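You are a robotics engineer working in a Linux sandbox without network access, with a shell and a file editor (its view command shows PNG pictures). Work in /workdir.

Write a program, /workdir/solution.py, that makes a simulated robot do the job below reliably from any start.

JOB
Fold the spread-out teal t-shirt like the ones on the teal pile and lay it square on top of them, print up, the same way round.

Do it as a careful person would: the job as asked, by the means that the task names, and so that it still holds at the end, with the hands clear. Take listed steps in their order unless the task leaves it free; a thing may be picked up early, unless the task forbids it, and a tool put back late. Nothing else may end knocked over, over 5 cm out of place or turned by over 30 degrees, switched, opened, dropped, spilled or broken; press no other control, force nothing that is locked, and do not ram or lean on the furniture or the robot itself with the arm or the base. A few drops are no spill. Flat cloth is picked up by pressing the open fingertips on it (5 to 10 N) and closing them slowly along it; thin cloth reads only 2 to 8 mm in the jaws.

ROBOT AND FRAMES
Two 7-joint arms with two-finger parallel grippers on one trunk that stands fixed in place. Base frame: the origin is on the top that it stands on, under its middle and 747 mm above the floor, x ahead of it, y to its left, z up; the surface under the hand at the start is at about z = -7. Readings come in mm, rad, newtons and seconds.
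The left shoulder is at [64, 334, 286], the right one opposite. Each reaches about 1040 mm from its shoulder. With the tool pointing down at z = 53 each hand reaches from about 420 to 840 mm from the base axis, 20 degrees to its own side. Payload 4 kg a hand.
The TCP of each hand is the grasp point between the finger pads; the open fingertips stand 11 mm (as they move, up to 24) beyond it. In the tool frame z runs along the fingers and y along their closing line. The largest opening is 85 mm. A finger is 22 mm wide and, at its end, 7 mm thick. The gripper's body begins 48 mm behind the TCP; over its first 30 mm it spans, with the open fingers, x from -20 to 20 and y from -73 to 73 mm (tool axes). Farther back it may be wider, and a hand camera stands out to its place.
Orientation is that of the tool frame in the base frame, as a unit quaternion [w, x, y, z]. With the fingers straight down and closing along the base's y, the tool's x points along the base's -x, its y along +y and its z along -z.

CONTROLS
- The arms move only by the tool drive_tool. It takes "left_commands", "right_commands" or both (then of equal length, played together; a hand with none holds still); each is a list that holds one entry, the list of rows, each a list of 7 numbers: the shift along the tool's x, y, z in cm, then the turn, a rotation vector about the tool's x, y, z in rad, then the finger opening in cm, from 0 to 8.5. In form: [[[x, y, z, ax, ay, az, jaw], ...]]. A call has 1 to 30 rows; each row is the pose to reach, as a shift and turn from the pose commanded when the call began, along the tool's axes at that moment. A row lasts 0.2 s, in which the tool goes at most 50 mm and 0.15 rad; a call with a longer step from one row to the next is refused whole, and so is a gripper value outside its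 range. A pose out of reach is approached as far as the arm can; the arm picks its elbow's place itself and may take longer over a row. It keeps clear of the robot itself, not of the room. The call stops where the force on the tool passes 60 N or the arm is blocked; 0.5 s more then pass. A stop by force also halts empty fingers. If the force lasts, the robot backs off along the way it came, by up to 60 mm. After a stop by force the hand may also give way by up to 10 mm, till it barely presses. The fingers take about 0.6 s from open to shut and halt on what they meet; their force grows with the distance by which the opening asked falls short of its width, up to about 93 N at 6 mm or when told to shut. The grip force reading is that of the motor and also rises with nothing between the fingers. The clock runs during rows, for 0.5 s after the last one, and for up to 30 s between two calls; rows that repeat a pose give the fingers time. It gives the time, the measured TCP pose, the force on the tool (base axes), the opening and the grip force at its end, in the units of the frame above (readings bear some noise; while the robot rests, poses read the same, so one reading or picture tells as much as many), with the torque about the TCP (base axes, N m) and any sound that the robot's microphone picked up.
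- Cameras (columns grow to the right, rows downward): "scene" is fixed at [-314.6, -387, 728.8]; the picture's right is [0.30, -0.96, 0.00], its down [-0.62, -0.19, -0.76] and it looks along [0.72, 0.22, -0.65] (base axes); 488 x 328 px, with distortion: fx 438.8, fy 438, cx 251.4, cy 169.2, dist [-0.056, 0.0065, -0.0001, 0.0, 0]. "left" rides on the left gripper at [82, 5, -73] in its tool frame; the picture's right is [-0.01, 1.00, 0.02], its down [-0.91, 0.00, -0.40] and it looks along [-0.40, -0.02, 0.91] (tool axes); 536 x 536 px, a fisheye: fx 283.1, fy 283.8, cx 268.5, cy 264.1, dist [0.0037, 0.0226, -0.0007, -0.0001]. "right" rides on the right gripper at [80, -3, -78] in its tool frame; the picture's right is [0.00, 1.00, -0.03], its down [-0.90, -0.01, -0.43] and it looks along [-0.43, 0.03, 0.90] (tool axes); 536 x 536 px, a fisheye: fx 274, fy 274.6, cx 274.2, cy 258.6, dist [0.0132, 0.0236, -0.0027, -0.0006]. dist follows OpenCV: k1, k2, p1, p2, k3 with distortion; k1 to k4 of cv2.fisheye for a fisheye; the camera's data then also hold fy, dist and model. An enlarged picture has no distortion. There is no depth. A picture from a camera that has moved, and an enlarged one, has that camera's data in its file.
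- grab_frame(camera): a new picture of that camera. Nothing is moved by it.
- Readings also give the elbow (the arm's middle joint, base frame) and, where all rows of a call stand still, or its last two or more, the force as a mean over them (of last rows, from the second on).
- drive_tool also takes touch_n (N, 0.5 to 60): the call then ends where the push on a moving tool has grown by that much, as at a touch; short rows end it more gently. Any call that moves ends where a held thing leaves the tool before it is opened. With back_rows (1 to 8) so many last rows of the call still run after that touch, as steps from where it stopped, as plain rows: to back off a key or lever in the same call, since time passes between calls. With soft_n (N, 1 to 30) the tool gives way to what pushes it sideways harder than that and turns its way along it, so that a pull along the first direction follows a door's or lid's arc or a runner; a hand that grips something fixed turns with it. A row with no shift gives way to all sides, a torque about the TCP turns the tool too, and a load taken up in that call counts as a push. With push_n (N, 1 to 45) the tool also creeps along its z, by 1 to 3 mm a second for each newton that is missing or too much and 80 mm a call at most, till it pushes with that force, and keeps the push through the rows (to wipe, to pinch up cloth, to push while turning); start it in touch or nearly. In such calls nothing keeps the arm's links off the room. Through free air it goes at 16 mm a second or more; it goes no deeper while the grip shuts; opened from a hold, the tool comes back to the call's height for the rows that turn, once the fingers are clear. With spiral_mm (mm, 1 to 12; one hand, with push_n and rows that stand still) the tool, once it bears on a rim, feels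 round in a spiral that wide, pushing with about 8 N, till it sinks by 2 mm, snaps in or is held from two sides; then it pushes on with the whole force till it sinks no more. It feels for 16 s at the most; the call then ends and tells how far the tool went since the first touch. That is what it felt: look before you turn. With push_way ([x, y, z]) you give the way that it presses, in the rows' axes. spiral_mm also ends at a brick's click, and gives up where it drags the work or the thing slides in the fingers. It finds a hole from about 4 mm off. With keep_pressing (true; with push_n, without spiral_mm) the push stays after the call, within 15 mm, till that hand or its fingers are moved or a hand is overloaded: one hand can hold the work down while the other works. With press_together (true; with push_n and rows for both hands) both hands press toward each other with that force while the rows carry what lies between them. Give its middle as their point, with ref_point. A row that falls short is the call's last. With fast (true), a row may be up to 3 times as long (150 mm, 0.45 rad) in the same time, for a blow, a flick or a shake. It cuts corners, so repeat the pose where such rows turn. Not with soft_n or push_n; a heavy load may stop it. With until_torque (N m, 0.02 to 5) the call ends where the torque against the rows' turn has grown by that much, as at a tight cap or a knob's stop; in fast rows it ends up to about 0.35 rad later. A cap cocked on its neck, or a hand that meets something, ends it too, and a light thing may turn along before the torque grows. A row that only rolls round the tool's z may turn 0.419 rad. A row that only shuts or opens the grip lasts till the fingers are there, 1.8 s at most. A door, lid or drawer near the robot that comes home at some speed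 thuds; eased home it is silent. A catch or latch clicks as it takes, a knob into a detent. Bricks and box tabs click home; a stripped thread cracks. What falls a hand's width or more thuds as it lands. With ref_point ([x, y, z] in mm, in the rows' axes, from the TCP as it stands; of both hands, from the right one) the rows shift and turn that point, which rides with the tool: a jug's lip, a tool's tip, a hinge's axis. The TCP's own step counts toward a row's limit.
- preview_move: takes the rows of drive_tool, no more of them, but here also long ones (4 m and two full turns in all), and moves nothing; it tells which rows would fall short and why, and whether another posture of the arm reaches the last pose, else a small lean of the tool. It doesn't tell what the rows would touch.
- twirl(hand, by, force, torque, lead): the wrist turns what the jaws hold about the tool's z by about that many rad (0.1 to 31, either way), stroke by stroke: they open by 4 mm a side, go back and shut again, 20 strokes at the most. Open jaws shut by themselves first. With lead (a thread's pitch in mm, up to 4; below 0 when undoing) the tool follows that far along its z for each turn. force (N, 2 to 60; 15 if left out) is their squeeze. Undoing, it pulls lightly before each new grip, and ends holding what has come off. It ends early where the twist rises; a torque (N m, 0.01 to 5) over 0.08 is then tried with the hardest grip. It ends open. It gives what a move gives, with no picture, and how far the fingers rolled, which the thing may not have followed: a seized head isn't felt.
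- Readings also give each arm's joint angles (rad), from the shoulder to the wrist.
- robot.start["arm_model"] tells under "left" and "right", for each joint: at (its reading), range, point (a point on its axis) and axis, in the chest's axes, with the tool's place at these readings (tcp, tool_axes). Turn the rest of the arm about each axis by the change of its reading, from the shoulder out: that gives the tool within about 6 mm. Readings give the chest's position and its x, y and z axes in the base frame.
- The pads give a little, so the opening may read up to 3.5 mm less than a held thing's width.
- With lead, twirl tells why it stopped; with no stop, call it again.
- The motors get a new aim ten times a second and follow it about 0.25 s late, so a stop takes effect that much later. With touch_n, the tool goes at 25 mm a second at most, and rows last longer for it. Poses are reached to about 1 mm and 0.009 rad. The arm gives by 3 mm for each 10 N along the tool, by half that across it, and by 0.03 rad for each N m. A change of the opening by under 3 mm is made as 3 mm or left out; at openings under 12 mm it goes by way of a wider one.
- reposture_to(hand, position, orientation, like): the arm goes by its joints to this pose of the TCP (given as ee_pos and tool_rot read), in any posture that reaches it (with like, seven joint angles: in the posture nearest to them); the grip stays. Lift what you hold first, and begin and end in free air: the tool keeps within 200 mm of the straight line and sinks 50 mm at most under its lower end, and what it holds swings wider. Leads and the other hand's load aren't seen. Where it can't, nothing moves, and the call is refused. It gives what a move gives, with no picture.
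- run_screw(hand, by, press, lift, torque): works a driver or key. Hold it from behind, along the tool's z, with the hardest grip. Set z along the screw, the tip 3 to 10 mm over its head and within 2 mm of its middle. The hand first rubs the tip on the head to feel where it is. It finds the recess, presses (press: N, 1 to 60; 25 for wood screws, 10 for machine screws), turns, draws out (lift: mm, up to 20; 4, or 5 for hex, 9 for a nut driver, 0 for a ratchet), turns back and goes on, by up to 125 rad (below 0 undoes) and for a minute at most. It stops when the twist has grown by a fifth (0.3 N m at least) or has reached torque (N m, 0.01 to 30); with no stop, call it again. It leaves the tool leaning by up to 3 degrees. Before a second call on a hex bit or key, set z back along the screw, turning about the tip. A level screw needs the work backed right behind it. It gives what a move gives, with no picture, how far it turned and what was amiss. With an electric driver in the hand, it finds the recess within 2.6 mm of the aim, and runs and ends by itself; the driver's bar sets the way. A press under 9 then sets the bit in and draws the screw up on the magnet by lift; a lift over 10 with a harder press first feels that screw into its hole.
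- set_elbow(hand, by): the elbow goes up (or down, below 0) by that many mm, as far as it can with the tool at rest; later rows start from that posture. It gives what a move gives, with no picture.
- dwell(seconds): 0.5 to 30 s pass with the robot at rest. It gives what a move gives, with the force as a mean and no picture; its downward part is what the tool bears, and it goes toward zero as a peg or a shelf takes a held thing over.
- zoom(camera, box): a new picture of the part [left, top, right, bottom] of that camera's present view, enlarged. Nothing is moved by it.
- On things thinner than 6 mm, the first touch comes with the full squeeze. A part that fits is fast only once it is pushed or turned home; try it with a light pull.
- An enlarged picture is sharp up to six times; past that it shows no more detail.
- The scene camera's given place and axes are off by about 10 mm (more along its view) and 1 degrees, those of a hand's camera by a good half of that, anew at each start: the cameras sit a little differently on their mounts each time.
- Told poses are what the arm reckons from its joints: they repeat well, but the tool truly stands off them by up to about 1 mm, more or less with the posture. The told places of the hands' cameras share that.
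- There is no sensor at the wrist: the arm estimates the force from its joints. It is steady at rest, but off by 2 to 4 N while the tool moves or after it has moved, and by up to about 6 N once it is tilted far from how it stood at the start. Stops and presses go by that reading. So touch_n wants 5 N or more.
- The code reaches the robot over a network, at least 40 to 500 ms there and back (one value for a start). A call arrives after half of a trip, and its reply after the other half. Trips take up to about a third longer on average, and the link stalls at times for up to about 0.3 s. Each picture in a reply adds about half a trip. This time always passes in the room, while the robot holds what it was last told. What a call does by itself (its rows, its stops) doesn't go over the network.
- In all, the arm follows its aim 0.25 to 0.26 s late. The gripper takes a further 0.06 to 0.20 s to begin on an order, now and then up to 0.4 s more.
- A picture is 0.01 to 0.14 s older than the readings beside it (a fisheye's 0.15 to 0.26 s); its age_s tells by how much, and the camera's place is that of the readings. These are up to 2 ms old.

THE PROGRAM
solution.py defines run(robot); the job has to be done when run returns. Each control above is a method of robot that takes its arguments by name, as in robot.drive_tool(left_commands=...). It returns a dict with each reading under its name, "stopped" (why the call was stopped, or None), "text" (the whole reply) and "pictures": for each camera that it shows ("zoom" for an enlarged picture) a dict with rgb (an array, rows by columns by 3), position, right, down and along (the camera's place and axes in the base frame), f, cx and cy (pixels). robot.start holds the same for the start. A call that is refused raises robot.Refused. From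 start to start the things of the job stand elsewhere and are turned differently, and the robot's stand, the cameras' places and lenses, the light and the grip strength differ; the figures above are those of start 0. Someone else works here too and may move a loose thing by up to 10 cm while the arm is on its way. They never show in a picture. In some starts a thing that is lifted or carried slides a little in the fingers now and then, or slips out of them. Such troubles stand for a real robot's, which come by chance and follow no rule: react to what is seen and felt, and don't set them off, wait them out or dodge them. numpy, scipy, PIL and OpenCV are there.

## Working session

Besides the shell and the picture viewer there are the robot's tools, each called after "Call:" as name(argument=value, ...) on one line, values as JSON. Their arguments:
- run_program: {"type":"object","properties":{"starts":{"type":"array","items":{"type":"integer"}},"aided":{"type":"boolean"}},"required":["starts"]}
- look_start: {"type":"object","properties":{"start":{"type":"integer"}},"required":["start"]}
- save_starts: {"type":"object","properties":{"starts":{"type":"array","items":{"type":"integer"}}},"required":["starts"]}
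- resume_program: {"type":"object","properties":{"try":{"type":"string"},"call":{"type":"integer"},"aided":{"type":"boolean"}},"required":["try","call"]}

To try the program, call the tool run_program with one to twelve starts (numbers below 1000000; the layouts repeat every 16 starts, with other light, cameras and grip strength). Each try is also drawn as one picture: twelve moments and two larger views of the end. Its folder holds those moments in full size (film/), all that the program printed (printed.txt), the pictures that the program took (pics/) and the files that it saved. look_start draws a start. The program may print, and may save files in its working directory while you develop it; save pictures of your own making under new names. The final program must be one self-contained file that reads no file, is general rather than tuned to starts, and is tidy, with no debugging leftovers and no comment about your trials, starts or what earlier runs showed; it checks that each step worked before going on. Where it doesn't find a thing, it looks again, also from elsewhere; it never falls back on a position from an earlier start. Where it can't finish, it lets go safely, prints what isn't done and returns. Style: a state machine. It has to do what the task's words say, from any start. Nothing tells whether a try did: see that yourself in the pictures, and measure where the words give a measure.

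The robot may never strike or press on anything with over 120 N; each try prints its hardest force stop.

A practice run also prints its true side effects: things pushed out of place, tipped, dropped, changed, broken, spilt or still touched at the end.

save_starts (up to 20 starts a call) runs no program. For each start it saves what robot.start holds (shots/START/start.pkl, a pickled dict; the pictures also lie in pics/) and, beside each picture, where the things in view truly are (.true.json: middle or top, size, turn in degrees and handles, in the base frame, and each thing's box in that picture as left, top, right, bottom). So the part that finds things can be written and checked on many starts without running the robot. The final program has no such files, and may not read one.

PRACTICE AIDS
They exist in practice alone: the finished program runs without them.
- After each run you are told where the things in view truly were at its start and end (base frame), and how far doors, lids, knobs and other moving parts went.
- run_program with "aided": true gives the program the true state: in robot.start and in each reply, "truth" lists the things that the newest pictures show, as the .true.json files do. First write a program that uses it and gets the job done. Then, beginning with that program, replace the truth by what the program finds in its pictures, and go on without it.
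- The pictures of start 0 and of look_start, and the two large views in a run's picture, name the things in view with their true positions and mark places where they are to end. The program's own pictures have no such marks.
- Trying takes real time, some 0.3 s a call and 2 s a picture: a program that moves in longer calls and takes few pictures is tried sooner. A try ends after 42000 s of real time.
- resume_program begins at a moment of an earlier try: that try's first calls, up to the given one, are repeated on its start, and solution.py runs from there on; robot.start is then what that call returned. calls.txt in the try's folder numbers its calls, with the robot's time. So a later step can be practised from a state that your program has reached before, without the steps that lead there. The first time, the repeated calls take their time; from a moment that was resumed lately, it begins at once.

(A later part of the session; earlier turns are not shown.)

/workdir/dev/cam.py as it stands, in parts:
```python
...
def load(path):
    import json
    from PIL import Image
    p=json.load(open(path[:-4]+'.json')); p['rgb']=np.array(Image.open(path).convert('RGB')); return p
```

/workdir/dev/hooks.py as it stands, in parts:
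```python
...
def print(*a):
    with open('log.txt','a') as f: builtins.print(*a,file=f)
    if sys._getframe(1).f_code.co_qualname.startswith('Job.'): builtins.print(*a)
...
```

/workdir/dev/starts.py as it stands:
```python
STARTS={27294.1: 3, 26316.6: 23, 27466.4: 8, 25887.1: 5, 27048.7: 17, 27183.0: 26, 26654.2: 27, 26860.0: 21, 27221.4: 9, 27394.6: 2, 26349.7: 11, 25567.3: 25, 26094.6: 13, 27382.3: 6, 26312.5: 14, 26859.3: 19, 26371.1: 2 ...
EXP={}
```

```bash
cd /workdir && cat src/c_plan.py src/d_motion.py
```

```text
# ---------------------------------------------------------------- reach planning

class ArmModel:
    """One arm, elbow up, as a chain of balls."""

    # Centres in the tool frame and radii: fingers, knuckles, cameras, body and wrist.
    HAND = np.array([(0, 0, 0, 18), (0, 36, -52, 26), (0, -36, -52, 26), (88, 0, -85, 22),
                     (52, 22, -155, 26), (52, -22, -155, 26), (0, 0, -105, 40),
                     (0, 0, -155, 47), (0, 0, -205, 52), (0, 0, -260, 66), (0, 0, -310, 72)], float)
    FOREARM = np.linspace(0.17, 0.83, 5)
    UPPER_ARM = np.linspace(0.87, 0.0, 8)
    COLUMN = np.linspace(0.8, 0.1, 5)
    RADII = np.r_[HAND[:, 3], 60, [50] * 4, 68, [58] * 8, [60] * 5]

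    def __init__(self, description, chest):
        joints = np.array(description["point"]) + chest
        self.shoulder = np.r_[joints[0, :2], joints[1, 2]]
        self.upper = norm(joints[3] - joints[1])
        self.fore = norm(joints[5] - joints[3])
        self.wrist_to_tcp = norm(np.array(description["tcp"]) + chest - joints[5])
        self.sense = np.sign(description["axis"][0][2])
        bent = description["range"][3][1]
        self.nearest = np.sqrt(self.upper ** 2 + self.fore ** 2 + 2 * self.upper * self.fore * np.cos(bent))

    def skeleton(self, poses):
        """TCP, tool axes, wrist and elbow for each pose."""
        tcp, axes = tool_frames(poses)
        wrist = tcp - self.wrist_to_tcp * axes[:, :, 2]
        span = norm(wrist - self.shoulder)[:, None]
        out = (wrist - self.shoulder) / span
        span = np.clip(span, self.upper - self.fore + 1, self.upper + self.fore - 1)
        along = (self.upper ** 2 - self.fore ** 2 + span ** 2) / (2 * span)
        rise = UP - out * out[:, 2:]
        elbow = self.shoulder + along * out + np.sqrt(self.upper ** 2 - along ** 2) * rise / norm(rise)[:, None]
        return tcp, axes, wrist, elbow

    def azimuth(self, poses):
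        return bearing(self.skeleton(poses)[2] - self.shoulder)

    def joints(self, pose):
        """The joint angles of the elbow-up posture."""
        _, axes, wrist, elbow = (part[0] for part in self.skeleton(pose))
        angles, frame = [], np.eye(3)
        for link in (elbow - self.shoulder, wrist - elbow, axes[:, 2]):
            link = frame.T @ link
            turn, bend = bearing(link), np.arctan2(norm(link[:2]), link[2])
            straight = 0.0 if angles else self.azimuth(pose)[0]
            if abs(wrap(turn - straight)) > np.pi / 2:
                turn, bend = wrap(turn + np.pi), -bend
            frame = frame @ Rotation.from_euler("ZY", [turn, bend]).as_matrix()
            angles += [self.sense * turn, bend]
        return np.array(angles + [self.sense * bearing(-frame.T @ axes[:, 0])])

    def balls_and_strain(self, poses, gap):
        """Ball centres, and by how much (roughly in mm) each pose passes the arm's limits."""
        tcp, axes, wrist, elbow = self.skeleton(poses)
        balls = np.concatenate([
            tcp[:, None] + self.HAND[:, :3] @ axes.transpose(0, 2, 1),
            wrist[:, None] + self.FOREARM[:, None] * (elbow - wrist)[:, None],
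            elbow[:, None],
            self.shoulder + self.UPPER_ARM[:, None] * (elbow - self.shoulder)[:, None],
            np.broadcast_to(self.shoulder * np.c_[np.ones((5, 2)), self.COLUMN], (len(tcp), 5, 3))], axis=1)
        span = norm(wrist - self.shoulder)
        roll = wrap(poses[:, 3] - bearing(wrist - self.shoulder))
        bend = np.arccos(np.clip(((wrist - elbow) * axes[:, :, 2]).sum(1) / norm(wrist - elbow), -1, 1))
        own = clearance(balls[:, :9], self.RADII[:9], balls[:, -13:], self.RADII[-13:])
        return balls, excess(np.c_[self.nearest + 7 + gap - span, span - self.upper - self.fore + 3,
                                   100 * (abs(roll) - 2.8), 200 * (bend - 1.95), gap - own])


def clearance(balls, radii, others, other_radii):
    """The smallest gap between two sets of balls."""
    squares = (balls ** 2).sum(2)[:, :, None] + (others ** 2).sum(2)[:, None] - 2 * balls @ others.transpose(0, 2, 1)
    return (np.sqrt(excess(squares)) - radii[:, None] - other_radii).min(axis=(1, 2))


def beyond(fence, balls, radii):
    """How far each ball reaches out of a convex fence."""
    return (balls[..., :2] @ fence[:, :2].T + fence[:, 2]).max(2) + radii


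class Planner:
    """Leans and routes the hands so that both arms reach their poses and stay clear of things."""

    # The camera mast between the arms: centres and radii.
    MAST = np.array([(0, 0, 35, 48), (20, 0, 110, 36), (-60, 0, 115, 45)]
                    + [(25 - 0.23 * z, 0, z, 36) for z in range(170, 800, 60)], float)

    def __init__(self, start):
        chest = np.array(start["chest position"])
        self.arms = [ArmModel(start["arm_model"][hand], chest) for hand in HANDS]
        self.bases = np.array([arm.shoulder[:2] for arm in self.arms])
        self.low_fence = self.high_fence = None

    def work_around(self, points):
        """Keep the arms near these points: down low, off other things, and up high, off the room."""
        bases = np.vstack([self.bases + 45 * unit(angle) for angle in np.arange(8) * np.pi / 4])
        self.low_fence = ConvexHull(points).equations
        self.high_fence = ConvexHull(np.vstack([points, bases, bases - [200, 0]])).equations

    def strain(self, pairs, gap):
        """For pairs of poses (n, 2, 6): the amounts by which they break each limit."""
        parts, chains = [], []
        for arm, poses in zip(self.arms, pairs.transpose(1, 0, 2)):
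            balls, own = arm.balls_and_strain(poses, gap)
            outer, radii = balls[:, :17], arm.RADII[:17]
            undersides = outer[..., 2] - radii
            astray = np.minimum(beyond(self.low_fence, outer, radii) - LOW_MARGIN, TALL_THINGS - undersides)
            parts += [own, gap - clearance(outer, radii, self.MAST[None, :, :3], self.MAST[:, 3]),
                      beyond(self.high_fence, outer, radii).max(1) - HIGH_MARGIN, astray.max(1),
                      poses[:, 2] + 15 - undersides[:, 1:].min(1)]
            chains.append(balls)
        parts.append(gap - clearance(chains[0], ArmModel.RADII, chains[1], ArmModel.RADII))
        return excess(np.column_stack(parts))

    def relax(self, pairs, gap, steady=0.0, tilts=(0.0, 0.0)):
        """Adjust the leans along a path; returns the path and its cost.

        A path of several poses pinches at its second one. There both fingertips
        of a hand stay level, and steady weighs any change of that lean later on.
        The search begins with the hands taking on the given tilts along the way.
        """
        pairs = np.array(pairs, float)
        count = len(pairs)
        wanted = pairs[:, :, 4:].ravel()
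        each = np.eye(count)
        rules = [np.eye(4 * count) * 10, np.kron(np.diff(each, axis=0), np.eye(4)) * 12]
        if count > 1:
            rules += [np.kron(each[1], np.diag([0, 600, 0, 600])),
                      np.kron(each[2:-1] - each[1], np.diag([steady, 0, steady, 0]))]
        rules = np.vstack(rules)
        probes = np.zeros((5, 1, 2, 6))
        probes[1:, 0, :, 4:] = 0.01 * np.eye(4).reshape(4, 2, 2)
        change = np.kron(np.clip(np.linspace(-0.4, 2.4, count), 0, 1), [0, tilts[0], 0, tilts[1]])
        best = None, np.inf
        for damping in np.geomspace(300, 30000, 16):
            pairs[:, :, 4:] = (wanted + change).reshape(count, 2, 2)
            strain = self.strain((pairs + probes).reshape(-1, 2, 6), gap).reshape(5, count, -1)
            cost = np.sqrt(((strain[0] ** 2).sum() + ((rules @ change) ** 2).sum()) / count) + strain[0].max()
            if cost < best[1]:
                best = pairs.copy(), cost
            if cost < 0.1:
                break
            slopes = (strain[1:] - strain[0]).transpose(1, 0, 2) / 0.01
            hessian = rules.T @ rules
            gradient = hessian @ change + np.einsum("nij,nj->ni", slopes, strain[0]).ravel()
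            for i, slope in enumerate(slopes):
                hessian[4 * i:4 * i + 4, 4 * i:4 * i + 4] += slope @ slope.T
            change -= np.clip(np.linalg.solve(hessian + damping * np.eye(4 * count), gradient), -0.15, 0.15)
        return best

    def plans(self, sketches, steady):
        """Leaned paths that the arms may be able to follow, the easiest first."""
        def plan(sketch, tilts, level):
            return *self.relax(sketch, WORK_GAPS[level], steady, tilts), sketch, tilts, level

        queue = []
        for tilts, sketch in product(product((0.0, 0.5, -0.5), repeat=2), sketches):
            entry = plan(sketch, tilts, 0)
            if all(abs(entry[0] - other[0]).max() > 0.2 or entry[1] < other[1] - 3 for other in queue):
                queue.append(entry)
        for _ in range(10):
            queue = sorted((entry for entry in queue if entry[1] < 45), key=lambda entry: entry[1])
            if not queue:
                return
            path, _, sketch, tilts, level = queue.pop(0)
            yield path
            if level + 1 < len(WORK_GAPS):
                queue.append(plan(sketch, tilts, level + 1))

    def to_polar(self, pairs):
        """Poses with the distance and the direction from each hand's own base in place of x and y."""
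        out = pairs[..., :2] - self.bases
        return np.concatenate([norm(out)[..., None], bearing(out)[..., None], pairs[..., 2:]], axis=-1)

    def from_polar(self, pairs):
        out = pairs[..., :1] * np.stack([np.cos(pairs[..., 1]), np.sin(pairs[..., 1])], axis=-1)
        return np.concatenate([self.bases + out, pairs[..., 2:]], axis=-1)

    def route(self, start, goal):
        """Waypoints through free air, by two corners at which each hand may draw back toward its base."""
        ends = self.to_polar(np.array([start, goal]))
        homes = ends * [0, 0, 0, 1, 0, 0] + [[220, -0.3, 330, -0.3, 0, 0], [220, 0.3, 330, 0.3, 0, 0]]
        homes[..., 3] -= ends[..., 1]
        shares = np.array(list(product((0.15, 0.55, 1.0), repeat=4))).reshape(-1, 2, 2, 1)
        corners = np.concatenate([[np.linspace(*ends, 4)[1:3]], ends + shares * (homes - ends)])
        blend = excess(1 - abs(np.linspace(0, 3, 19)[:, None] - np.arange(4)))
        floor = np.minimum(ends[..., 2].min(0), 130)
        dice = np.random.default_rng(0)
        for scale in np.geomspace(1.5, 0.3, 10):
            paths = self.from_polar(np.einsum("sk,kij->sij", blend[:, ::3], ends)
                                    + np.einsum("sk,nkij->nsij", blend[:, 1:3], corners))
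            strain = self.strain(paths.reshape(-1, 2, 6), ROUTE_GAP).reshape(len(paths), len(blend), -1)
            strain = excess(strain - strain[:, [0, -1]].max(1, keepdims=True) * blend[:, ::3].sum(1)[:, None])
            effort = ((np.diff(paths, axis=1) * [1, 1, 1, 200, 600, 600]) ** 2).sum(axis=(1, 2, 3))
            costs = (strain ** 2).sum(axis=(1, 2)) + (excess(floor - paths[..., 2]) ** 2).sum(axis=(1, 2))
            best = (costs + 0.002 * effort).argmin()
            if costs[best] < 20:
                break
            nudges = dice.normal(size=(60, 2, 2, 6)) * (dice.random((60, 2, 2, 6)) < 0.25)
            nudges[0] = 0
            corners = corners[best] + scale * nudges * [40, 0.12, 40, 0.3, 0.1, 0.1]
        if strain[best].max() > ROUTE_GAP:
            raise Trouble("there is no clear way for the arms")
        return paths[best, 1:]


def side_fold_path(frame, side, pinches, height, drag, table, turns):
    """Pinch a side's fold line, lift it inward till the flap hangs, and lay it back down."""
    outward = side * frame.axes[1]
    profile = [(0, HOVER, 0), (0, 0, 0), (-0.3 * height, 0.55 * height, 0), (-0.92 * height, height, 0),
               (-0.45 * height, 0.5 * height, 0.1), (-14, 24, 0.2), (drag, 13, 0.2), (drag + 10, HOVER, 0.1)]
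    return np.array([[hand_pose(frame.to_base(pinch) + shift * outward, table + z, frame.heading + turn, lean * outward)
                      for pinch, turn in zip(pinches, turns)] for shift, z, lean in profile])


OVER_PILE = 9           # the station of a stacking path at which the laying begins


def stacking_path(strip, spread, hang, table, pile, pile_top, bases, turns):
    """Pinch across the strip, lift it, and lay it on the pile from the collar's end back.

    The origins of strip and pile are the middle of the fold, before and after.
    While the strip hangs, the hands turn its edges inward, so that they don't unroll.
    """
    high = pile_top + hang + 25
    over = pile.to_base([hang + 4, 0])
    # Each station: place, height, share of the way to the pile, and share of the inward turn.
    stations = [(strip.origin, z, 0, tuck) for z, tuck in
                ((table + HOVER, 0), (table, 0), (table + hang / 2, 0.6), (high - 15, 1))]
    for share in np.linspace(0, 1, 7)[1:-1]:
        place = strip.origin + share * (over - strip.origin)
        for base in bases:
            place[0] = max(place[0], base[0] + np.sqrt(excess(200 ** 2 - (place[1] - base[1]) ** 2)))
        stations.append((place, high, share, 1))
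    stations.append((over, high, 1, 1))
    for s, z, tuck in ((hang - 2, hang - 6, 1), (122, 126, 0.9), (92, 100, 0.8), (58, 72, 0.5),
                       (25, 45, 0.2), (2, 32, 0), (0, 20, 0), (15, HOVER - 10, 0)):
        stations.append((pile.to_base([s, 0]), pile_top + z, 1, tuck))
    path = []
    for place, z, share, tuck in stations:
        heading = strip.heading + share * wrap(pile.heading - strip.heading) - np.pi / 2
        path.append([hand_pose(place + (spread - tuck * P['squeeze']) * outward, z, heading + turn,
                               (0.1 + tuck * P['twist']) * outward)
                     for outward, turn in zip((-unit(heading), unit(heading)), turns)])


def patting_path(pile, height, parked, turn):
    """Pat twice along a pile's centre line with the right hand, while the left one stays parked."""
    profile = [(10, HOVER), (10, 0), (0, 35), (-38, 35), (-38, 0), (-20, HOVER)]
    return np.array([[parked, hand_pose(pile.to_base([s, 0]), height + z, pile.heading - np.pi / 2 + turn)]
                     for s, z in profile])


# ---------------------------------------------------------------- moving

class Arms:
    """Drives both hands together and keeps track of what they were told."""

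    def __init__(self, robot):
        self.robot, self.reply = robot, robot.start
        self.planner = Planner(robot.start)
        self.jaws = np.minimum(self.read("gripper_width"), OPEN)
        self.poses = self.measured()

    def read(self, name):
        return np.array([self.reply[f"{hand}_{name}"] for hand in HANDS], float)

    def measured(self):
        """The measured poses, their headings counted the way the wrists are wound."""
        poses = np.array([pose_of(*told) for told in zip(self.read("ee_pos"), self.read("tool_rot"))])
        for arm, pose, joints in zip(self.planner.arms, poses, self.read("joint angles")):
            wound = arm.azimuth(pose)[0] + arm.sense * (joints[6] + joints[4] * np.cos(joints[5]))
            pose[3] = wound + wrap(pose[3] - wound)
        return poses

    def rows(self, steps, jaws):
        """The arguments of drive_tool for a list of pose pairs."""
        commands = {}
        for k, hand in enumerate(HANDS):
            (origin,), (basis,) = tool_frames(self.poses[k])
            tcp, axes = tool_frames(steps[:, k])
            turns = Rotation.from_matrix(basis.T @ axes).as_rotvec()
            opening = np.full(len(steps), jaws[k] / 10)
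            commands[f"{hand}_commands"] = [np.c_[(tcp - origin) @ basis / 10, turns, opening].tolist()]
        return commands

    def spaced(self, waypoints, shift, turn):
        """Even steps from the present poses through the waypoints."""
        steps = [self.poses]
        for goal in np.array(waypoints, float):
            last = steps[-1]
            goal[:, 3] = last[:, 3] + wrap(goal[:, 3] - last[:, 3])
            travel = norm(tool_frames(goal)[0] - tool_frames(last)[0]).max() / shift
            swing = (abs(goal - last)[:, 3] + norm((goal - last)[:, 4:])).max() / turn
            steps += list(np.linspace(last, goal, int(max(travel, swing)) + 2)[1:])
        return np.array(steps[1:])

    def follow(self, waypoints, speed=230.0, jaws=None):
        """Go through the waypoints; raises Trouble where the arms stop short."""
        jaws = self.jaws if jaws is None else np.broadcast_to(np.array(jaws, float), 2)
        steps = self.spaced(waypoints, speed * ROW_TIME, 0.145)
        for first in range(0, len(steps), MAX_ROWS):
            part = steps[first:first + MAX_ROWS]
            self.reply = self.robot.drive_tool(**self.rows(part, jaws))
            self.poses, self.jaws = part[-1], jaws
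            measured = self.measured()
            short = "out of reach" in self.reply["text"]
            if self.reply["stopped"] or short or norm((measured - self.poses)[:, :3]).max() > 8:
                self.poses = measured
                if self.reply["stopped"] or norm((measured - part[-1])[:, :3]).max() > 12:
                    raise Trouble(self.reply["stopped"] or "a pose was out of reach")

    def can_follow(self, waypoints):
        steps = self.spaced(waypoints, 1000.0, 1.0)
        return "short by" not in self.robot.preview_move(**self.rows(steps, self.jaws))["text"]

    def settle(self):
        self.reply = self.robot.dwell(seconds=0.5)

    def travel(self, goal, jaws=None):
        """Go to a pair of poses through free air, with the elbows up at the end."""
        goal = np.array(goal)
        for arm, pose in zip(self.planner.arms, goal):
            outward = arm.azimuth(pose)[0]
            pose[3] = outward + wrap(pose[3] - outward)
        for _ in range(2):
            route = self.planner.route(self.poses, goal)
            try:
                self.follow(route, jaws=jaws)
                break
            except Trouble:
                self.raise_elbows(5)
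        else:
            self.reposture(goal)
            self.follow([goal], jaws=jaws)
        self.raise_elbows(90)

    def reposture(self, goal):
        """Have the robot find its own way for each hand that is not at the goal."""
        for k, (hand, arm, pose) in enumerate(zip(HANDS, self.planner.arms, goal)):
            if norm((pose - self.poses[k]) * [1, 1, 1, 100, 300, 300]) < 15:
                continue
            (tcp,), (axes,) = tool_frames(pose)
            turn = np.roll(Rotation.from_matrix(axes).as_quat(), 1)
            self.reply = self.robot.reposture_to(hand=hand, position=(tcp + 30 * UP).tolist(),
                                                 orientation=turn.tolist(), like=arm.joints(pose).tolist())
            self.poses = self.measured()

    def raise_elbows(self, allowed_swing):
        """Bring back up each elbow that has swung to a side."""
        for k, (hand, arm) in enumerate(zip(HANDS, self.planner.arms)):
            if norm(arm.skeleton(self.poses[k])[3][0] - self.read("elbow")[k]) > allowed_swing:
                with suppress(self.robot.Refused):
                    self.reply = self.robot.set_elbow(hand=hand, by=150.0)

    def press(self, force):
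        """Let the fingertips creep down until they bear on the cloth; returns whether they do."""
        along = tool_frames(self.poses)[1][:, :, 2]
        idle = -(self.read("wrist_force") * along).sum(1)
        push = float(force + np.clip(idle.mean() - 1, -2, 3))
        for _ in range(4):
            self.reply = self.robot.drive_tool(**self.rows(np.array([self.poses] * 7), self.jaws), push_n=push)
            borne = -(self.read("wrist_force") * along).sum(1) - idle
            self.poses = self.poses.copy()
            self.poses[:, :3] = self.measured()[:, :3] + 0.3 * excess(borne)[:, None] * along
            if (borne + idle).min() > push - 2.2:
                return True
        return False

    def shut(self):
        self.follow([self.poses, self.poses], jaws=0.0)

    def holding(self):
        return (self.jaws == 0) & (self.read("gripper_width") > EMPTY_JAWS)

    def let_go(self, clear):
        """Open a little, draw the fingers out of the cloth and go on to the clear poses."""
        self.follow([self.poses, self.poses, drawn_back(self.poses, 22), clear], speed=160, jaws=RELEASE_JAWS)
```

```bash
cd /workdir && cat src/e_job.py; cat dev/hooks.py dev/mk.sh
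```

```text
# ---------------------------------------------------------------- the job

class State(Enum):
    SEARCH = auto()
    CALIBRATE = auto()
    MEASURE_PILE = auto()
    INSPECT = auto()
    FOLD_SIDE = auto()
    LIFT = auto()
    LAY = auto()
    VERIFY = auto()
    SMOOTH = auto()
    RECOVER = auto()
    GIVE_UP = auto()
    DONE = auto()


class Job:
    def __init__(self, robot):
        self.robot, self.arms = robot, Arms(robot)
        self.planner = self.arms.planner
        self.troubles = (Trouble, robot.Refused, ValueError)
        self.camera_error = np.zeros(6)
        self.cloth_z = 0.0              # height of flat cloth, as seen
        self.table = None               # height of the fingertips on the table, as felt
        self.scale = None               # of the shirt, against SHIRT
        self.view = None                # the latest view from above
        self.shirt_at = self.pile_at = self.shirt = self.pile = None
        self.shirt_confirmed = False    # whether a second look found the shirt unmoved
        self.places = np.zeros((0, 2))
        self.folds = {1: 0, -1: 0}
        self.open_sides = [1, -1]
        self.path = None
        self.on_pile = self.patted = False
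        self.setbacks = []

    def run(self):
        steps = {State.SEARCH: self.search, State.CALIBRATE: self.calibrate,
                 State.MEASURE_PILE: self.measure_pile, State.INSPECT: self.inspect,
                 State.FOLD_SIDE: self.fold_side, State.LIFT: self.lift, State.LAY: self.lay,
                 State.VERIFY: self.verify, State.SMOOTH: self.smooth,
                 State.RECOVER: self.recover, State.GIVE_UP: self.give_up}
        state = State.SEARCH
        while state is not State.DONE:
            try:
                state = steps[state]()
            except self.troubles as trouble:
                print(f"{state.name}: {trouble}")
                self.setbacks.append(trouble)
                state = State.RECOVER if len(self.setbacks) < MAX_SETBACKS else State.GIVE_UP

    def next_look(self):
        """The state that finds out the first thing that is not known."""
        if self.shirt_at is None or self.pile_at is None:
            return State.SEARCH
        if self.scale is None:
            return State.CALIBRATE
        return State.MEASURE_PILE if self.pile is None else State.INSPECT

    # Looking

    def picture(self, camera):
        return self.robot.grab_frame(camera=camera)["pictures"][camera]

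    def snap(self, middle, plane):
        return TopView(self.picture("right"), self.camera_error, middle, plane)

    def look(self, spot, height, rolls=np.linspace(-2.1, 2.1, 7), offset=(0, 0)):
        """Hold the right hand's camera over a spot, with the left hand drawn back, and take a picture."""
        left_base, right_base = self.planner.bases
        # From close by, it is the camera rather than the fingers that should be above the spot.
        back = 10 + 0.4 * (LOOK_HEIGHT - height)
        pairs = []
        for roll, swing, left_roll in product(rolls, np.linspace(-1.2, 1.2, 7), (-1.8, 0.0, 1.8)):
            heading = bearing(spot + offset - right_base) + roll
            pairs.append([hand_pose(left_base + 215 * unit(swing), LOOK_HEIGHT, swing + left_roll),
                          hand_pose(spot + offset - back * unit(heading), self.cloth_z + height, heading)])
        pairs = np.array(pairs)
        effort = norm((pairs - self.arms.poses)[..., :4] * [1, 1, 0, 150]).sum(1)
        best = (self.planner.strain(pairs, ROUTE_GAP).sum(1) + 0.01 * effort).argmin()
        self.arms.travel(self.planner.relax([pairs[best]], WORK_GAPS[1])[0][0])
        self.arms.settle()
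        self.view = self.snap(spot, self.cloth_z + (4 if any(self.folds.values()) else 0))
        return self.view

    def survey_pile(self):
        """Find the pile's height from two views of its print, and its outline from straight above."""
        aside = 130 * unit(bearing(self.shirt_at - self.pile_at))
        views = [self.look(self.pile_at, PILE_LOOK_HEIGHT, offset=offset) for offset in (aside, (0, 0))]
        flames = [view.flame_near(self.pile_at) for view in views]
        if not all(flames):
            raise Trouble("no print shows on the pile")
        flame = crossing(views, [found.origin for found in flames])
        patches = TopView(views[1].picture, self.camera_error, flame, flame[2] - 10, 250.0).patches()
        patches = [patch for patch in patches if patch.whole and norm(patch.middle - flame[:2]) < 90]
        if not patches or not 8 < flame[2] - self.cloth_z < 150:
            raise Trouble("the two views of the pile don't agree")
        return measure_pile(patches[0], Frame(flame[:2], flames[1].heading), flame[2])

    def fence_in(self, places):
        """Add places to those that the arms may work at."""
        self.places = np.vstack([self.places, places])
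        self.planner.work_around(self.places)

    # Handling

    def approach(self, sketches, opening, steady):
        """Go above the start of the easiest path that the arms can follow, and return that path."""
        for path in self.planner.plans(sketches, steady):
            self.arms.travel(path[0], jaws=opening)
            self.arms.raise_elbows(60)
            if self.arms.can_follow(path[1:]):
                return path
        raise Trouble("the arms can't reach this fold")

    def take_hold(self, path):
        """Pinch the cloth at the start of the path."""
        self.arms.follow([drawn_back(path[1], 22 if self.table is None else 13)], speed=170)
        if not self.arms.press(PRESS_N + min(len(self.setbacks), 2)):
            raise Trouble("the fingers did not find the table")
        if self.table is None:
            path[:, :, 2] += self.note_table()
        view = self.snap(self.arms.poses[1, :2], self.cloth_z + 3)
        if view.differs_from(self.shirt.patch.outline) and not self.shirt_confirmed:
            raise Trouble("the shirt has moved")
        self.arms.shut()
        if not self.arms.holding().all():
            raise Trouble("the cloth was not caught")

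    def note_table(self):
        """Tie the heights that were seen to the table that is felt; returns their change."""
        self.table = (self.arms.measured()[:, 2] - 10 * np.sin(norm(self.arms.poses[:, 4:]))).mean() - 2
        change = self.table + 2 - self.cloth_z
        self.cloth_z += change
        self.pile.top += change
        self.camera_error[:3] += change * self.view.axes[:, 2]
        return change

    def carry(self, waypoints, speed):
        self.arms.follow(waypoints, speed)
        if not self.arms.holding().all():
            raise Trouble("the cloth slipped out of the fingers")

    def put_down(self):
        """Lower whatever is held onto what is below it, let go and lift the hands clear."""
        poses, floor = self.arms.poses.copy(), self.cloth_z
        if self.arms.holding().any():
            self.on_pile = self.pile is not None and norm(poses[:, :2].mean(0) - self.pile_at) < 130
            floor = self.pile.top if self.on_pile else floor
            poses[:, 2] = np.minimum(poses[:, 2], floor + 40)
            with suppress(*self.troubles):
                self.arms.follow([poses], speed=80)
        if poses[:, 2].min() < floor + HOVER or not self.arms.jaws.all():
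            self.arms.let_go(drawn_back(self.arms.poses, HOVER))

    # States

    def search(self):
        """Find the shirt and the pile by their prints, looking wherever a camera shows teal."""
        pictures = {camera: self.picture(camera) for camera in ("scene", *HANDS)}
        hints = {camera: TopView(picture, np.zeros(6), (300, 0), 0.0, 800.0, 4.0).patches()
                 for camera, picture in pictures.items()}
        near = sorted(hints["left"] + hints["right"], key=lambda patch: -patch.area)
        near = [patch for patch in near if patch.area > 4000 and patch.middle[0] < FARTHEST]
        self.planner.work_around(np.vstack([self.places, self.planner.bases, 0.8 * self.arms.poses[:, :2]]
                                           + [patch.outline for patch in near]))
        spots = [patch.middle for patch in near + hints["scene"] if patch.middle[0] < FARTHEST]
        spots += [np.array([FARTHEST / 2, y]) for y in (-150, -450, 150, 450)]
        visited = []
        while self.shirt_at is None or self.pile_at is None:
            if not spots:
                raise Trouble("the shirt was not found" if self.shirt_at is None else "the pile was not found")
            spot = spots.pop(0)
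            known = [place for place in (self.shirt_at, self.pile_at) if place is not None]
            if any(norm(spot - p) < 25 for p in visited) or any(norm(spot - p) < 230 for p in known):
                continue
            visited.append(spot)
            with suppress(*self.troubles):
                for patch in self.look(spot, LOOK_HEIGHT).garments():
                    if patch.is_long and norm(patch.middle - spot) < 150:
                        self.shirt_at = patch.middle
                    elif patch.whole and not patch.is_long:
                        self.pile_at = patch.middle
                    else:
                        spots.insert(0, patch.middle)
        return self.next_look()

    def calibrate(self):
        """Learn how the right hand's camera sits, from views of the flat shirt from opposite sides."""
        middle, self.shirt_at = self.shirt_at, None
        outward = bearing(middle - self.planner.bases[1])
        roll = np.copysign(1.3, self.arms.poses[1, 3] - outward)
        sightings = []
        for turn, shift, lower in ((roll, 30, 0), (roll, -130, 0), (-roll, -50, 30)):
            view = self.look(middle, LOOK_HEIGHT - lower, [turn], shift * unit(outward))
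            sightings.append((view, view.shirt()))
        error, height, scale, misfit = calibrate(sightings, self.cloth_z)
        if misfit > 4 + len(self.setbacks):
            raise Trouble("the views of the shirt don't agree")
        self.camera_error, self.cloth_z, self.scale, self.shirt_at = error, height, scale, middle
        self.places = sightings[-1][1].outline
        return self.next_look()

    def measure_pile(self):
        try:
            self.pile = self.survey_pile()
        finally:
            self.pile_at = None if self.pile is None else self.pile.frame.origin
        self.fence_in(self.pile.surroundings)
        return self.next_look()

    def inspect(self):
        """Look at the shirt and decide what it needs next."""
        spot, self.shirt_at = self.shirt_at, None
        for higher in (0, 30, 60):
            patch = self.look(spot, LOOK_HEIGHT + higher).shirt()
            if patch.whole and norm(patch.middle - spot) < 110:
                break
            spot = patch.middle
        self.shirt_confirmed = self.shirt is not None and norm(patch.middle - self.shirt.patch.middle) < 5
        self.shirt, self.shirt_at = Shirt(patch, self.scale), patch.middle
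        self.fence_in(self.shirt.frame.to_base(SHIRT * self.scale * [1, 0.8]))
        self.open_sides = [side for side in (1, -1)
                           if self.shirt.reach(side).max() > self.pile.size[1] / 2 + MAX_STICK_OUT]
        if self.shirt.collar - self.shirt.hem < 0.85 * SHIRT_LENGTH * self.scale[0]:
            raise Trouble("the shirt lies crumpled")
        if any(self.folds[side] >= MAX_FOLDS for side in self.open_sides):
            raise Trouble("a side won't stay folded")
        return State.FOLD_SIDE if self.open_sides else State.LIFT

    def fold_side(self):
        """Fold one side, sleeve and all, under the body."""
        shirt, frame = self.shirt, self.shirt.frame
        side, drag = self.open_sides[0], 15.0
        along = np.array([shirt.hem + 25, shirt.collar - 48])
        across = self.pile.size[1] / 2 - SECOND_FOLD_INSETS
        if len(self.open_sides) == 2:
            # The first fold can be drawn taut, and takes the shirt away from the nearer arm's base.
            base = min(self.planner.bases, key=lambda base: norm(base - self.shirt_at))
            away = unit(bearing(self.shirt_at - base)) @ frame.axes[1]
            side = 1 if away > 0 else -1
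            drag = 45 + abs(away) * np.clip(335 - norm(base - self.shirt_at), 0, 60)
            across = self.pile.size[1] / 2 - FIRST_FOLD_INSETS
            self.fence_in(frame.to_base(SHIRT * self.scale * [1, 0.5] + [0, side * drag]))
        across = np.minimum(across, np.interp(along, shirt.stations, shirt.reach(side)) - SIDE_JAWS / 2)
        flap = SHIRT[:, 1].max() * self.scale[1] - across[1] - 3
        pinches = np.c_[along, side * across]
        path = self.approach([side_fold_path(frame, side, pinches[::order], flap, drag, self.cloth_z - 2, turns)
                              for order, *turns in product((1, -1), (0, np.pi), (0, np.pi))], SIDE_JAWS, 15.0)
        self.take_hold(path)
        self.folds[side] += 1
        # Even after a slip the rest of the path is the tidiest way down; the next look tells how it went.
        for part, speed in ((path[2:4], 140), (path[4:-1], 120)):
            with suppress(Trouble):
                self.arms.follow(part, speed)
        self.arms.let_go(path[-1])
        return State.INSPECT

    def lift(self):
        """Lift the strip by its middle, so that it hangs in half, and bring it over the pile."""
        shirt, pile = self.shirt, self.pile
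        left, right = shirt.reach(1), shirt.reach(-1)
        slope, offset = np.polyfit(shirt.stations, (left - right) / 2, 1)
        middle = (shirt.hem + shirt.collar) / 2 + P['mid']
        strip = Frame(shirt.frame.to_base([middle, offset + slope * middle]), shirt.frame.heading + slope)
        spread = max(np.interp(middle, shirt.stations, left + right) / 2 - P['inset'], 48)
        length = shirt.collar - middle - P['jaw'] / 2
        target = Frame(pile.frame.to_base([pile.size[0] / 2 + 6 - length, 0]), pile.frame.heading)
        self.path = self.approach([stacking_path(strip, spread, length + 4, self.table, target, pile.top + 5,
                                                 self.planner.bases, turns)
                                   for turns in product((0, np.pi), repeat=2)], P['jaw'], 40.0)
        self.take_hold(self.path)
        self.carry(self.path[2:OVER_PILE + 1], 140)
        return State.LAY

    def lay(self):
        """See that the pile is where it was, or follow it, and lay the shirt on it."""
        pile, path = self.pile, self.path[OVER_PILE:]
        for station in (OVER_PILE, OVER_PILE - 1, OVER_PILE - 2):
            if station < OVER_PILE:
                self.carry([self.path[station]], 140)
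            flame = self.snap(self.pile_at, pile.top).flame_near(self.pile_at)
            if flame:
                break
        else:
            self.pile = self.pile_at = None
            raise Trouble("the pile is out of sight")
        frame = pile.frame_with(flame)
        if norm(frame.origin - pile.frame.origin) > 10 or abs(frame.heading - pile.frame.heading) > 0.12:
            moved = carried_along(path, pile.frame, frame)
            pile.frame, self.pile_at = frame, frame.origin
            self.fence_in(pile.surroundings)
            path = next(filter(self.arms.can_follow, self.planner.plans([moved], 40.0)), None)
            if path is None:
                raise Trouble("the pile has moved out of reach")
        self.carry(path[:-1], 100)
        self.on_pile = True
        self.arms.let_go(path[-1])
        return State.VERIFY

    def verify(self):
        """Measure the pile again: it should be higher, and otherwise the same."""
        old, new = self.pile, self.survey_pile()
        if new.top - old.top > P['bulge'] and not self.patted:
            return State.SMOOTH
        outline = old.frame.to_local(new.frame.to_base(new.outline))
        faults = {"the shirt is not on the pile": new.top - old.top < 8,
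                  "the shirt is not square on the pile": abs(wrap(new.frame.heading - old.frame.heading)) > 0.2,
                  "the shirt overhangs the pile": (abs(outline) - old.size / 2).max() > MAX_MISMATCH,
                  "the collar is not in the middle": norm(new.flame.origin - old.flame.origin) > MAX_MISMATCH}
        found = [fault for fault, is_there in faults.items() if is_there]
        print("Not done: " + "; ".join(found) if found else "The shirt lies folded on the pile.")
        return State.DONE

    def smooth(self):
        """Pat down a shirt that bulges."""
        self.patted = True
        path = self.approach([patting_path(self.pile.frame, self.pile.top + P['pat'], self.arms.poses[0], turn)
                              for turn in (0, np.pi)], 50.0, 0.0)
        self.arms.follow(path[1:], speed=80)
        return State.VERIFY

    def recover(self):
        self.put_down()
        return State.VERIFY if self.on_pile else self.next_look()

    def give_up(self):
        with suppress(*self.troubles):
            self.put_down()
        left = "shown to lie neatly" if self.on_pile else "folded and laid" if self.open_sides else "laid"
        print(f"Not done: the shirt is not {left} on the pile ({self.setbacks[-1]}).")
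        return State.DONE


P = dict(inset=14, jaw=44.0, squeeze=4, twist=0.17, mid=0, bulge=0, pat=18)


def run(robot):
    Job(robot).run()

# ======== development hooks ========
import time, pickle, sys
np.set_printoptions(precision=3,suppress=True,linewidth=200)
import builtins,traceback
def print(*a):
    with open('log.txt','a') as f: builtins.print(*a,file=f)
    if sys._getframe(1).f_code.co_qualname.startswith('Job.'): builtins.print(*a)
class Spy:
    def __init__(s,r): s.r=r; s.start=r.start; s.Refused=r.Refused; s.n=0; s.t0=time.time()
    def __getattr__(s,name):
        def call(**kw):
            s.n+=1
            try: l=getattr(s.r,name)(**kw)
            except s.r.Refused as e: print('#',s.n,name,'REFUSED',e); raise
            f=sys._getframe(1); who=f.f_code.co_name+'<'+f.f_back.f_code.co_name
            if name in('drive_tool','set_elbow','reposture_to'):
                print(f"#{s.n} {who} t{l['clock']} r{time.time()-s.t0:.0f}",' | '.join(f"{np.round(l[h+'_ee_pos']).astype(int).tolist()} Fz{l[h+'_wrist_force'][2]} w{l[h+'_gripper_width']} g{l[h+'_grip_force']} q{np.round(l[h+'_joint angles'],1).tolist()}".replace(', ',',') for h in HANDS))
                for line in l['text'].split('\n'):
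                    if not line.startswith(('left_','right_','clock','chest','left joints','right joints')): print('   !!',line)
            if name=='preview_move': print('PREVIEW',l['text'][:400])
            if name=='grab_frame' and l.get('truth'):
                for t in l['truth']:
                    if t['name']=='teal t-shirt': print('   TRUTH',t['own_corners'],t['neck'],t['top_z'],t['centre'],t['lies_open'])
                    if t['name'].startswith('folded') and t['centre'][2]>16: print('   TPILE',t['centre'],t['yaw'])
            return l
        return call
_n=[0]; _st=['']
_init=TopView.__init__
def _tv(self,*a,**k):
    _init(self,*a,**k); _n[0]+=1
    if self.step<2:
        im=np.clip(self.rgb,0,255).astype('u1')
        for f in self.flames():
            p=(f.origin-self.xy[0,0])/self.step; cv2.circle(im,tuple(p.astype(int)),1,(255,0,255),-1)
        cv2.imwrite(f'tv{_n[0]:02d}_{_st[0]}.png',im.transpose(1,0,2)[::-1,::-1,::-1])
TopView.__init__=_tv
_verify=Job.verify
def _v(self):
    r=_verify(self)
    if r is State.DONE:
        pic=self.robot.grab_frame(camera='right')['pictures']['right']; P=self.pile
        S,T=np.meshgrid(np.arange(130,-130,-.5),np.arange(130,-130,-.5),indexing='ij')
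        v=TopView.__new__(TopView); v.place,v.axes=camera_frame(pic,self.camera_error); v.height=P.top+12
        c,r,_=pixels_of(pic,v.rays(P.frame.to_base(np.dstack([S,T]))))
        im=cv2.remap(pic['rgb'],c,r,cv2.INTER_CUBIC)
        cv2.rectangle(im,(260-163,260-178),(260+163,260+178),(255,0,255),1); cv2.imwrite('end.png',im[...,::-1])
        try:
            v=P.frame.axes[1]
            goal=self.arms.poses.copy(); goal[0]=hand_pose(P.frame.origin+190*v+20*P.frame.axes[0],self.table+30,bearing(-v),0.95*v); goal[1,2]+=60
            if self.planner.strain(goal[None],10).max()>3: goal=self.planner.relax([goal],10)[0][0]
            self.arms.travel(goal); self.robot.dwell(seconds=.5)
            pic=self.robot.grab_frame(camera='left')['pictures']['left']
            place,axes=camera_frame(pic,np.zeros(6))
            S,Z=np.meshgrid(np.arange(-150,150,.6),np.arange(150,-150,-.6))
            X=np.dstack([P.frame.to_base(np.dstack([S,0*S])),Z+self.table])
            c,r,_=pixels_of(pic,(X-place)@axes.T); cv2.imwrite('side.png',cv2.remap(pic['rgb'],c,r,cv2.INTER_CUBIC)[...,::-1])
        except Exception as e: print('side view failed',e)
    return r
Job.verify=_v
def _dump(name):
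    f=getattr(Job,name)
    def g(self):
        _st[0]=name; print('==',name,'after call',self.robot.n)
        try: r=f(self)
        except ValueError: print(traceback.format_exc()); raise
        if name=='calibrate': print('CAL',self.camera_error,self.cloth_z,self.scale)
        if name=='inspect':
            print("SHIRT", self.shirt.frame.origin, np.degrees(self.shirt.frame.heading), self.shirt.hem, self.shirt.collar)
            for side in (1, -1): print("   ", side, self.shirt.reach(side).round())
        return r
    setattr(Job,name,g)
for n_ in ('search','calibrate','measure_pile','inspect','fold_side','lift','lay','verify','recover'): _dump(n_)
_sp=Job.survey_pile
def _s(self):
    p=_sp(self); print('PILE',p.frame.origin,np.degrees(p.frame.heading),p.size,p.flame,p.top)
    if self.pile:
        o=self.pile.frame.to_local(p.frame.to_base(p.outline)); f=self.pile.frame.to_local(p.frame.to_base(p.flame.origin))
        print('END',o.min(0).round(),o.max(0).round(),'flame',f.round(),round(np.degrees(p.frame.heading+p.flame.heading-self.pile.frame.heading)),'dz',round(p.top-self.pile.top))
    return p
Job.survey_pile=_s
_pl=Planner.plans
def _p(self,*a):
    t=time.process_time()
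    for path in _pl(self,*a):
        print('PLAN',round(time.process_time()-t,1),round(self.strain(path,10).max()),path[1].round(2).tolist(), path[-2, :, 4:].round(2).tolist()); yield path
Planner.plans=_p
def run(robot):
    n=STARTS.get(round(robot.start['pictures']['left']['f']+robot.start['pictures']['right']['cx']*7+robot.start['pictures']['right']['cy']*91,1)); P.update(EXP.get(n) or EXP.get('any',[{}])[int(robot.start['pictures']['right']['cy']*9973)%len(EXP.get('any',[0]))]); print('PARAM',n,P)
    try: Job(Spy(robot)).run()
    except Exception as e: print(traceback.format_exc()); builtins.print('FAILED',repr(e))
cd /workdir; cat src/[a-e]_*.py dev/hooks.py dev/starts.py "$@" > solution.py; python3 -c "import solution"
```

View /workdir/pics/m.png

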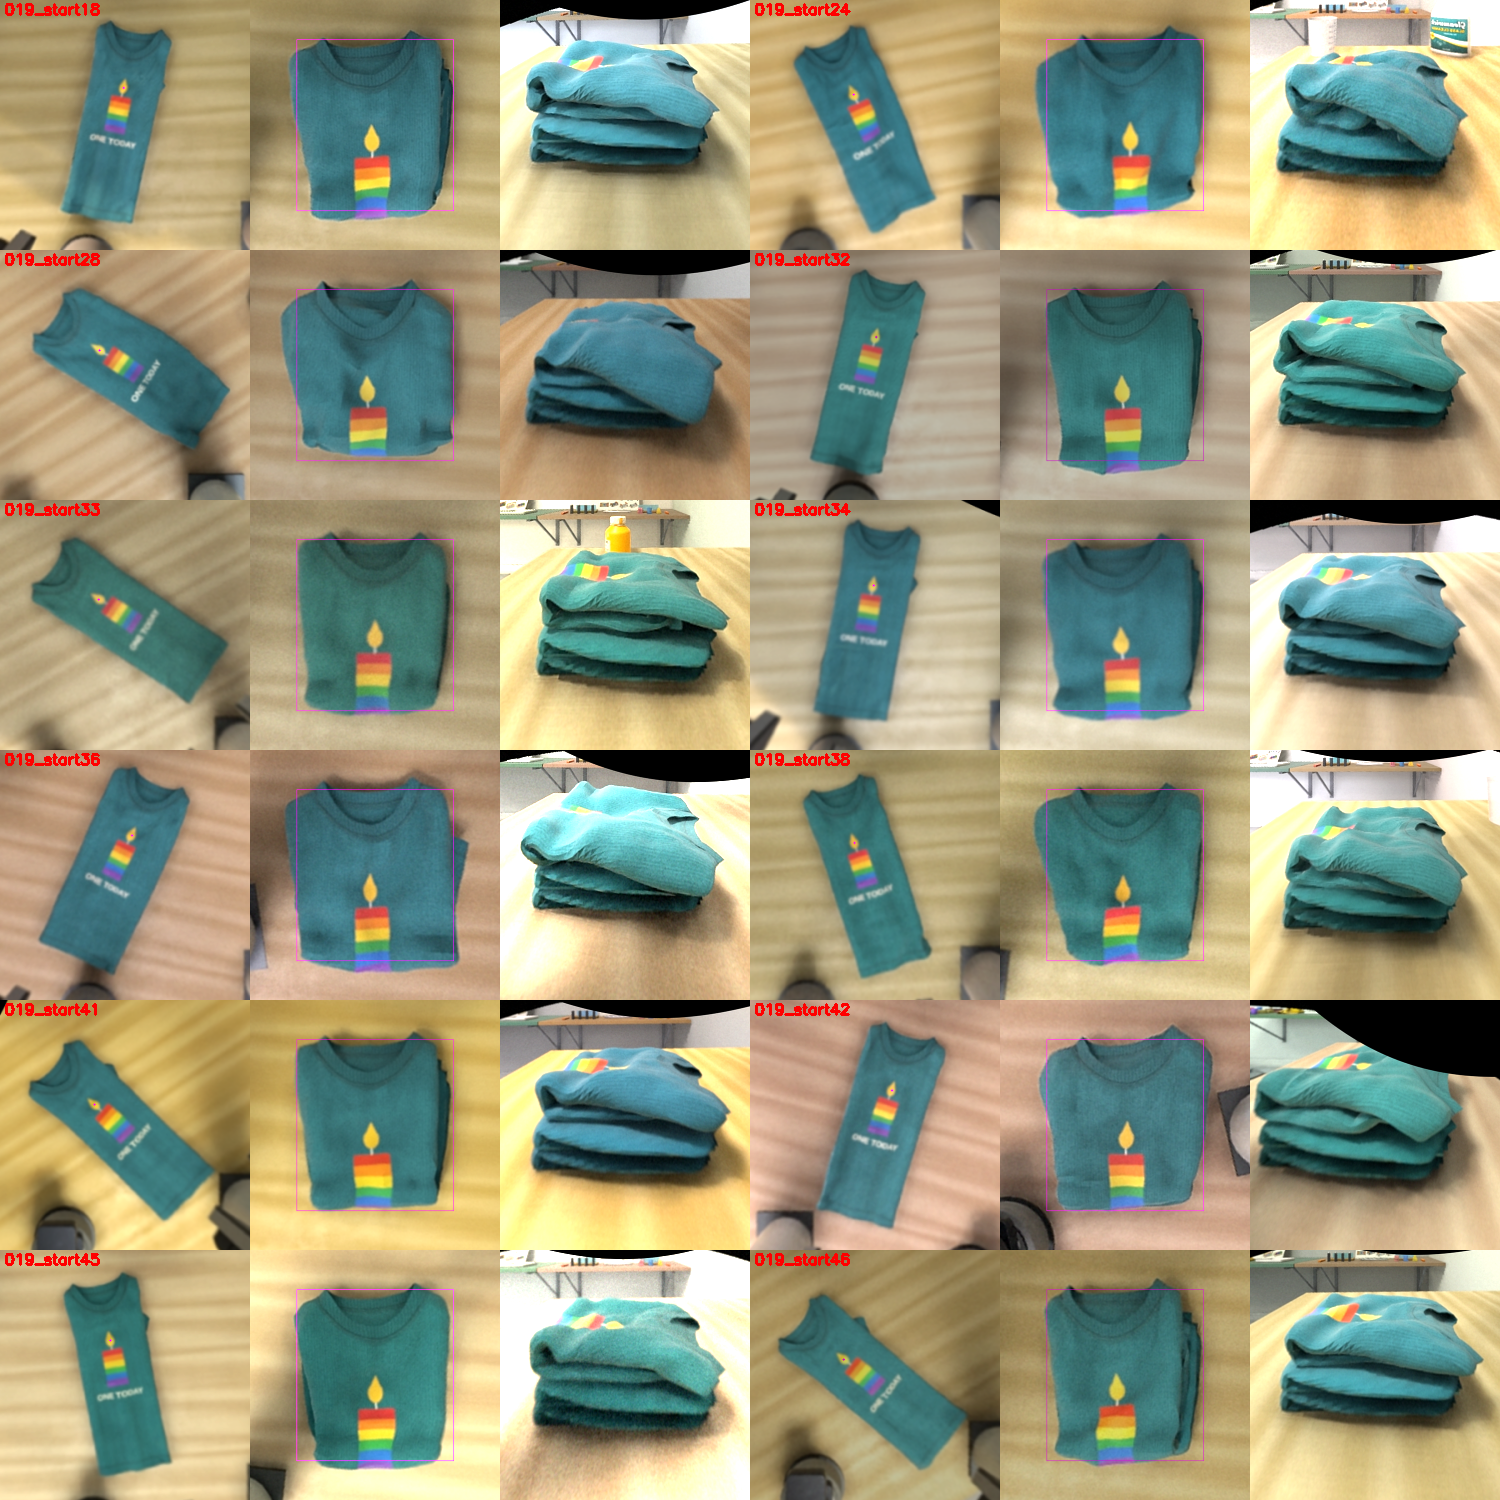

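```bash
cd /workdir && cat dev/st.py dev/sheet.py; ls runs/019_start28 runs/019_start28/*| head -80; python3 - <<E
import json,glob
f=sorted(glob.glob('shots/0/pics/*.true.json'))
print(f)
for t in json.load(open(f[0])) if isinstance(json.load(open(f[0])),list) else json.load(open(f[0])).values():
    print(json.dumps(t)[:900])
E
```

```text
import sys,re,numpy as np
for d in sys.argv[1:]:
    t=open(d+'/log.txt').read(); i=t.rfind('SHIRT')
    r=[np.array(x.split(),float) for x in re.findall(r'^ +-?1 \[(.*)\]',t[i:],re.M)[:2]]
    pl=re.findall(r'^PLAN (.*)',t[i:],re.M)
    if not pl: print(d,'-'); continue
    a=eval(pl[-1][pl[-1].index('[['):].replace(']] [[',']],[['))
    w=[re.findall(r' w([\d.]+)',l) for l in t[i:].split('\n') if re.match(r'#\d+ (follow<(pinch|stack|carry|lift|lay))',l)]
    f=[re.findall(r'Fz([-\d.]+)',l) for l in t[i:].split('\n') if re.match(r'#\d+ (press|follow<pinch)',l)]
    P=eval(re.search(r'PARAM \S+ (.*)',t)[1])
    print(d[9:],*P.values(),'L',r[0][[1,8,14]].astype(int),'R',r[1][[1,8,14]].astype(int),'pitch',a[0][0][4],a[0][1][4],'w',*['/'.join(x) for x in w[-1:]],'F',*['/'.join(x) for x in f[-1:]])
    for m in re.finditer(r'^END.*',t,re.M):
        tr=re.findall(r'TRUTH (\[\[.*\]\]) (\[.*?\]) (\S+) (\[.*\]) (\S+)',t[:m.start()]); tp=re.findall(r'TPILE (\[.*\]) (\S+)',t[:m.start()]); x=''
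        if tr:
            c,n,top,mid,lo=map(eval,tr[-1]); p,a=map(eval,tp[-1]); a=np.radians(a+90); R=np.array([[np.cos(a),np.sin(a),0],[-np.sin(a),np.cos(a),0],[0,0,1]])
            q=((np.array(c+[n,mid])-p-[0,0,10])@R.T).round().astype(int)
            x=f"hem {q[0]}{q[1]} slv {q[2,:2]}{q[3,:2]} neck {q[4]} mid {q[5]} top {top-p[2]-10:.0f}"
        print('     ',re.sub(r'\[ ','[',re.sub(r' +',' ',m[0][4:].replace('.','')+' '+x)))
import sys,glob,cv2,numpy as np
W=int(sys.argv[1]); cells=[]
for d in sys.argv[2:]:
    fs=(sorted(glob.glob(d+'/tv*_inspect.png'))[-1:] or [d+'/x'])+[d+'/end.png',d+'/side.png']
    ims=[]
    for f in fs:
        im=cv2.imread(f) if glob.glob(f) else np.zeros((520,520,3),'u1')
        if 'tv' in f: im=im[70:-70,70:-70]
        im=cv2.resize(im,(W,W),interpolation=cv2.INTER_AREA); im=np.clip(im*(120/np.median(im[W*2//5:W*3//5,W*2//5:W*3//5,1]+1e-3)),0,255).astype('u1')
        if not ims: cv2.putText(im,d[5:],(4,14),0,.5,(0,0,255),2)
        ims.append(im)
    cells.append(np.hstack(ims))
if len(cells)%2: cells.append(0*cells[0])
cv2.imwrite('pics/m.png',np.vstack([np.hstack(cells[i:i+2]) for i in range(0,len(cells),2)]))
runs/019_start28/calls.txt
runs/019_start28/end.png
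runs/019_start28/film.png
runs/019_start28/log.txt
runs/019_start28/printed.txt
runs/019_start28/side.png
runs/019_start28/solution.py
runs/019_start28/tv04_search.png
runs/019_start28/tv05_search.png
runs/019_start28/tv06_calibrate.png
runs/019_start28/tv07_calibrate.png
runs/019_start28/tv08_calibrate.png
runs/019_start28/tv09_measure_pile.png
runs/019_start28/tv10_measure_pile.png
runs/019_start28/tv11_measure_pile.png
runs/019_start28/tv12_inspect.png
runs/019_start28/tv13_fold_side.png
runs/019_start28/tv14_inspect.png
runs/019_start28/tv15_fold_side.png
runs/019_start28/tv16_inspect.png
runs/019_start28/tv17_lift.png
runs/019_start28/tv18_lay.png
runs/019_start28/tv19_verify.png
runs/019_start28/tv20_verify.png
runs/019_start28/tv21_verify.png
runs/019_start28/tv22_verify.png
runs/019_start28/tv23_verify.png
runs/019_start28/tv24_verify.png

runs/019_start28:
calls.txt
end.png
film
film.png
log.txt
pics
printed.txt
side.png
solution.py
tv04_search.png
tv05_search.png
tv06_calibrate.png
tv07_calibrate.png
tv08_calibrate.png
tv09_measure_pile.png
tv10_measure_pile.png
tv11_measure_pile.png
tv12_inspect.png
tv13_fold_side.png
tv14_inspect.png
tv15_fold_side.png
tv16_inspect.png
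tv17_lift.png
tv18_lay.png
tv19_verify.png
tv20_verify.png
tv21_verify.png
tv22_verify.png
tv23_verify.png
tv24_verify.png

runs/019_start28/film:
00_0s.png
01_5s.png
02_23s.png
03_36s.png
04_49s.png
05_72s.png
06_84s.png
07_108s.png
08_121s.png
09_140s.png
10_169s.png
11_185s.png

runs/019_start28/pics:
000_left.json
000_left.png
000_right.json
000_right.png
['shots/0/pics/000_left.true.json', 'shots/0/pics/000_right.true.json', 'shots/0/pics/000_scene.true.json']
0.0
[{"name": "teal t-shirt", "centre": [250.0, -95.0, -4.0], "corners": [[383.0, 89.0, -4.0], [103.0, 78.0, -5.0], [42.0, -184.0, -2.0], [288.0, -318.0, -4.0]], "top_z": 2.0, "own_corners": [[103.0, 78.0, -5.0], [42.0, -184.0, -2.0], [288.0, -318.0, -4.0], [383.0, 89.0, -4.0]], "lies_open": 1.0, "neck": [407.0, -131.0, -5.0], "box": [52, -43, 411, 259]}, {"name": "folded teal t-shirt", "centre": [221.0, -523.0, 23.0], "size": [163.0, 178.0, 20.0], "yaw": -83.0, "tilt": 0, "foot_top_z": [13.0, 33.0], "box": [-63, 54, 30, 207]}, {"name": "folded teal t-shirt", "centre": [219.0, -533.0, 3.0], "size": [163.0, 178.0, 20.0], "yaw": -85.0, "tilt": 0, "foot_top_z": [-9.0, 15.0], "box": [-47, 58, 34, 198]}]
```

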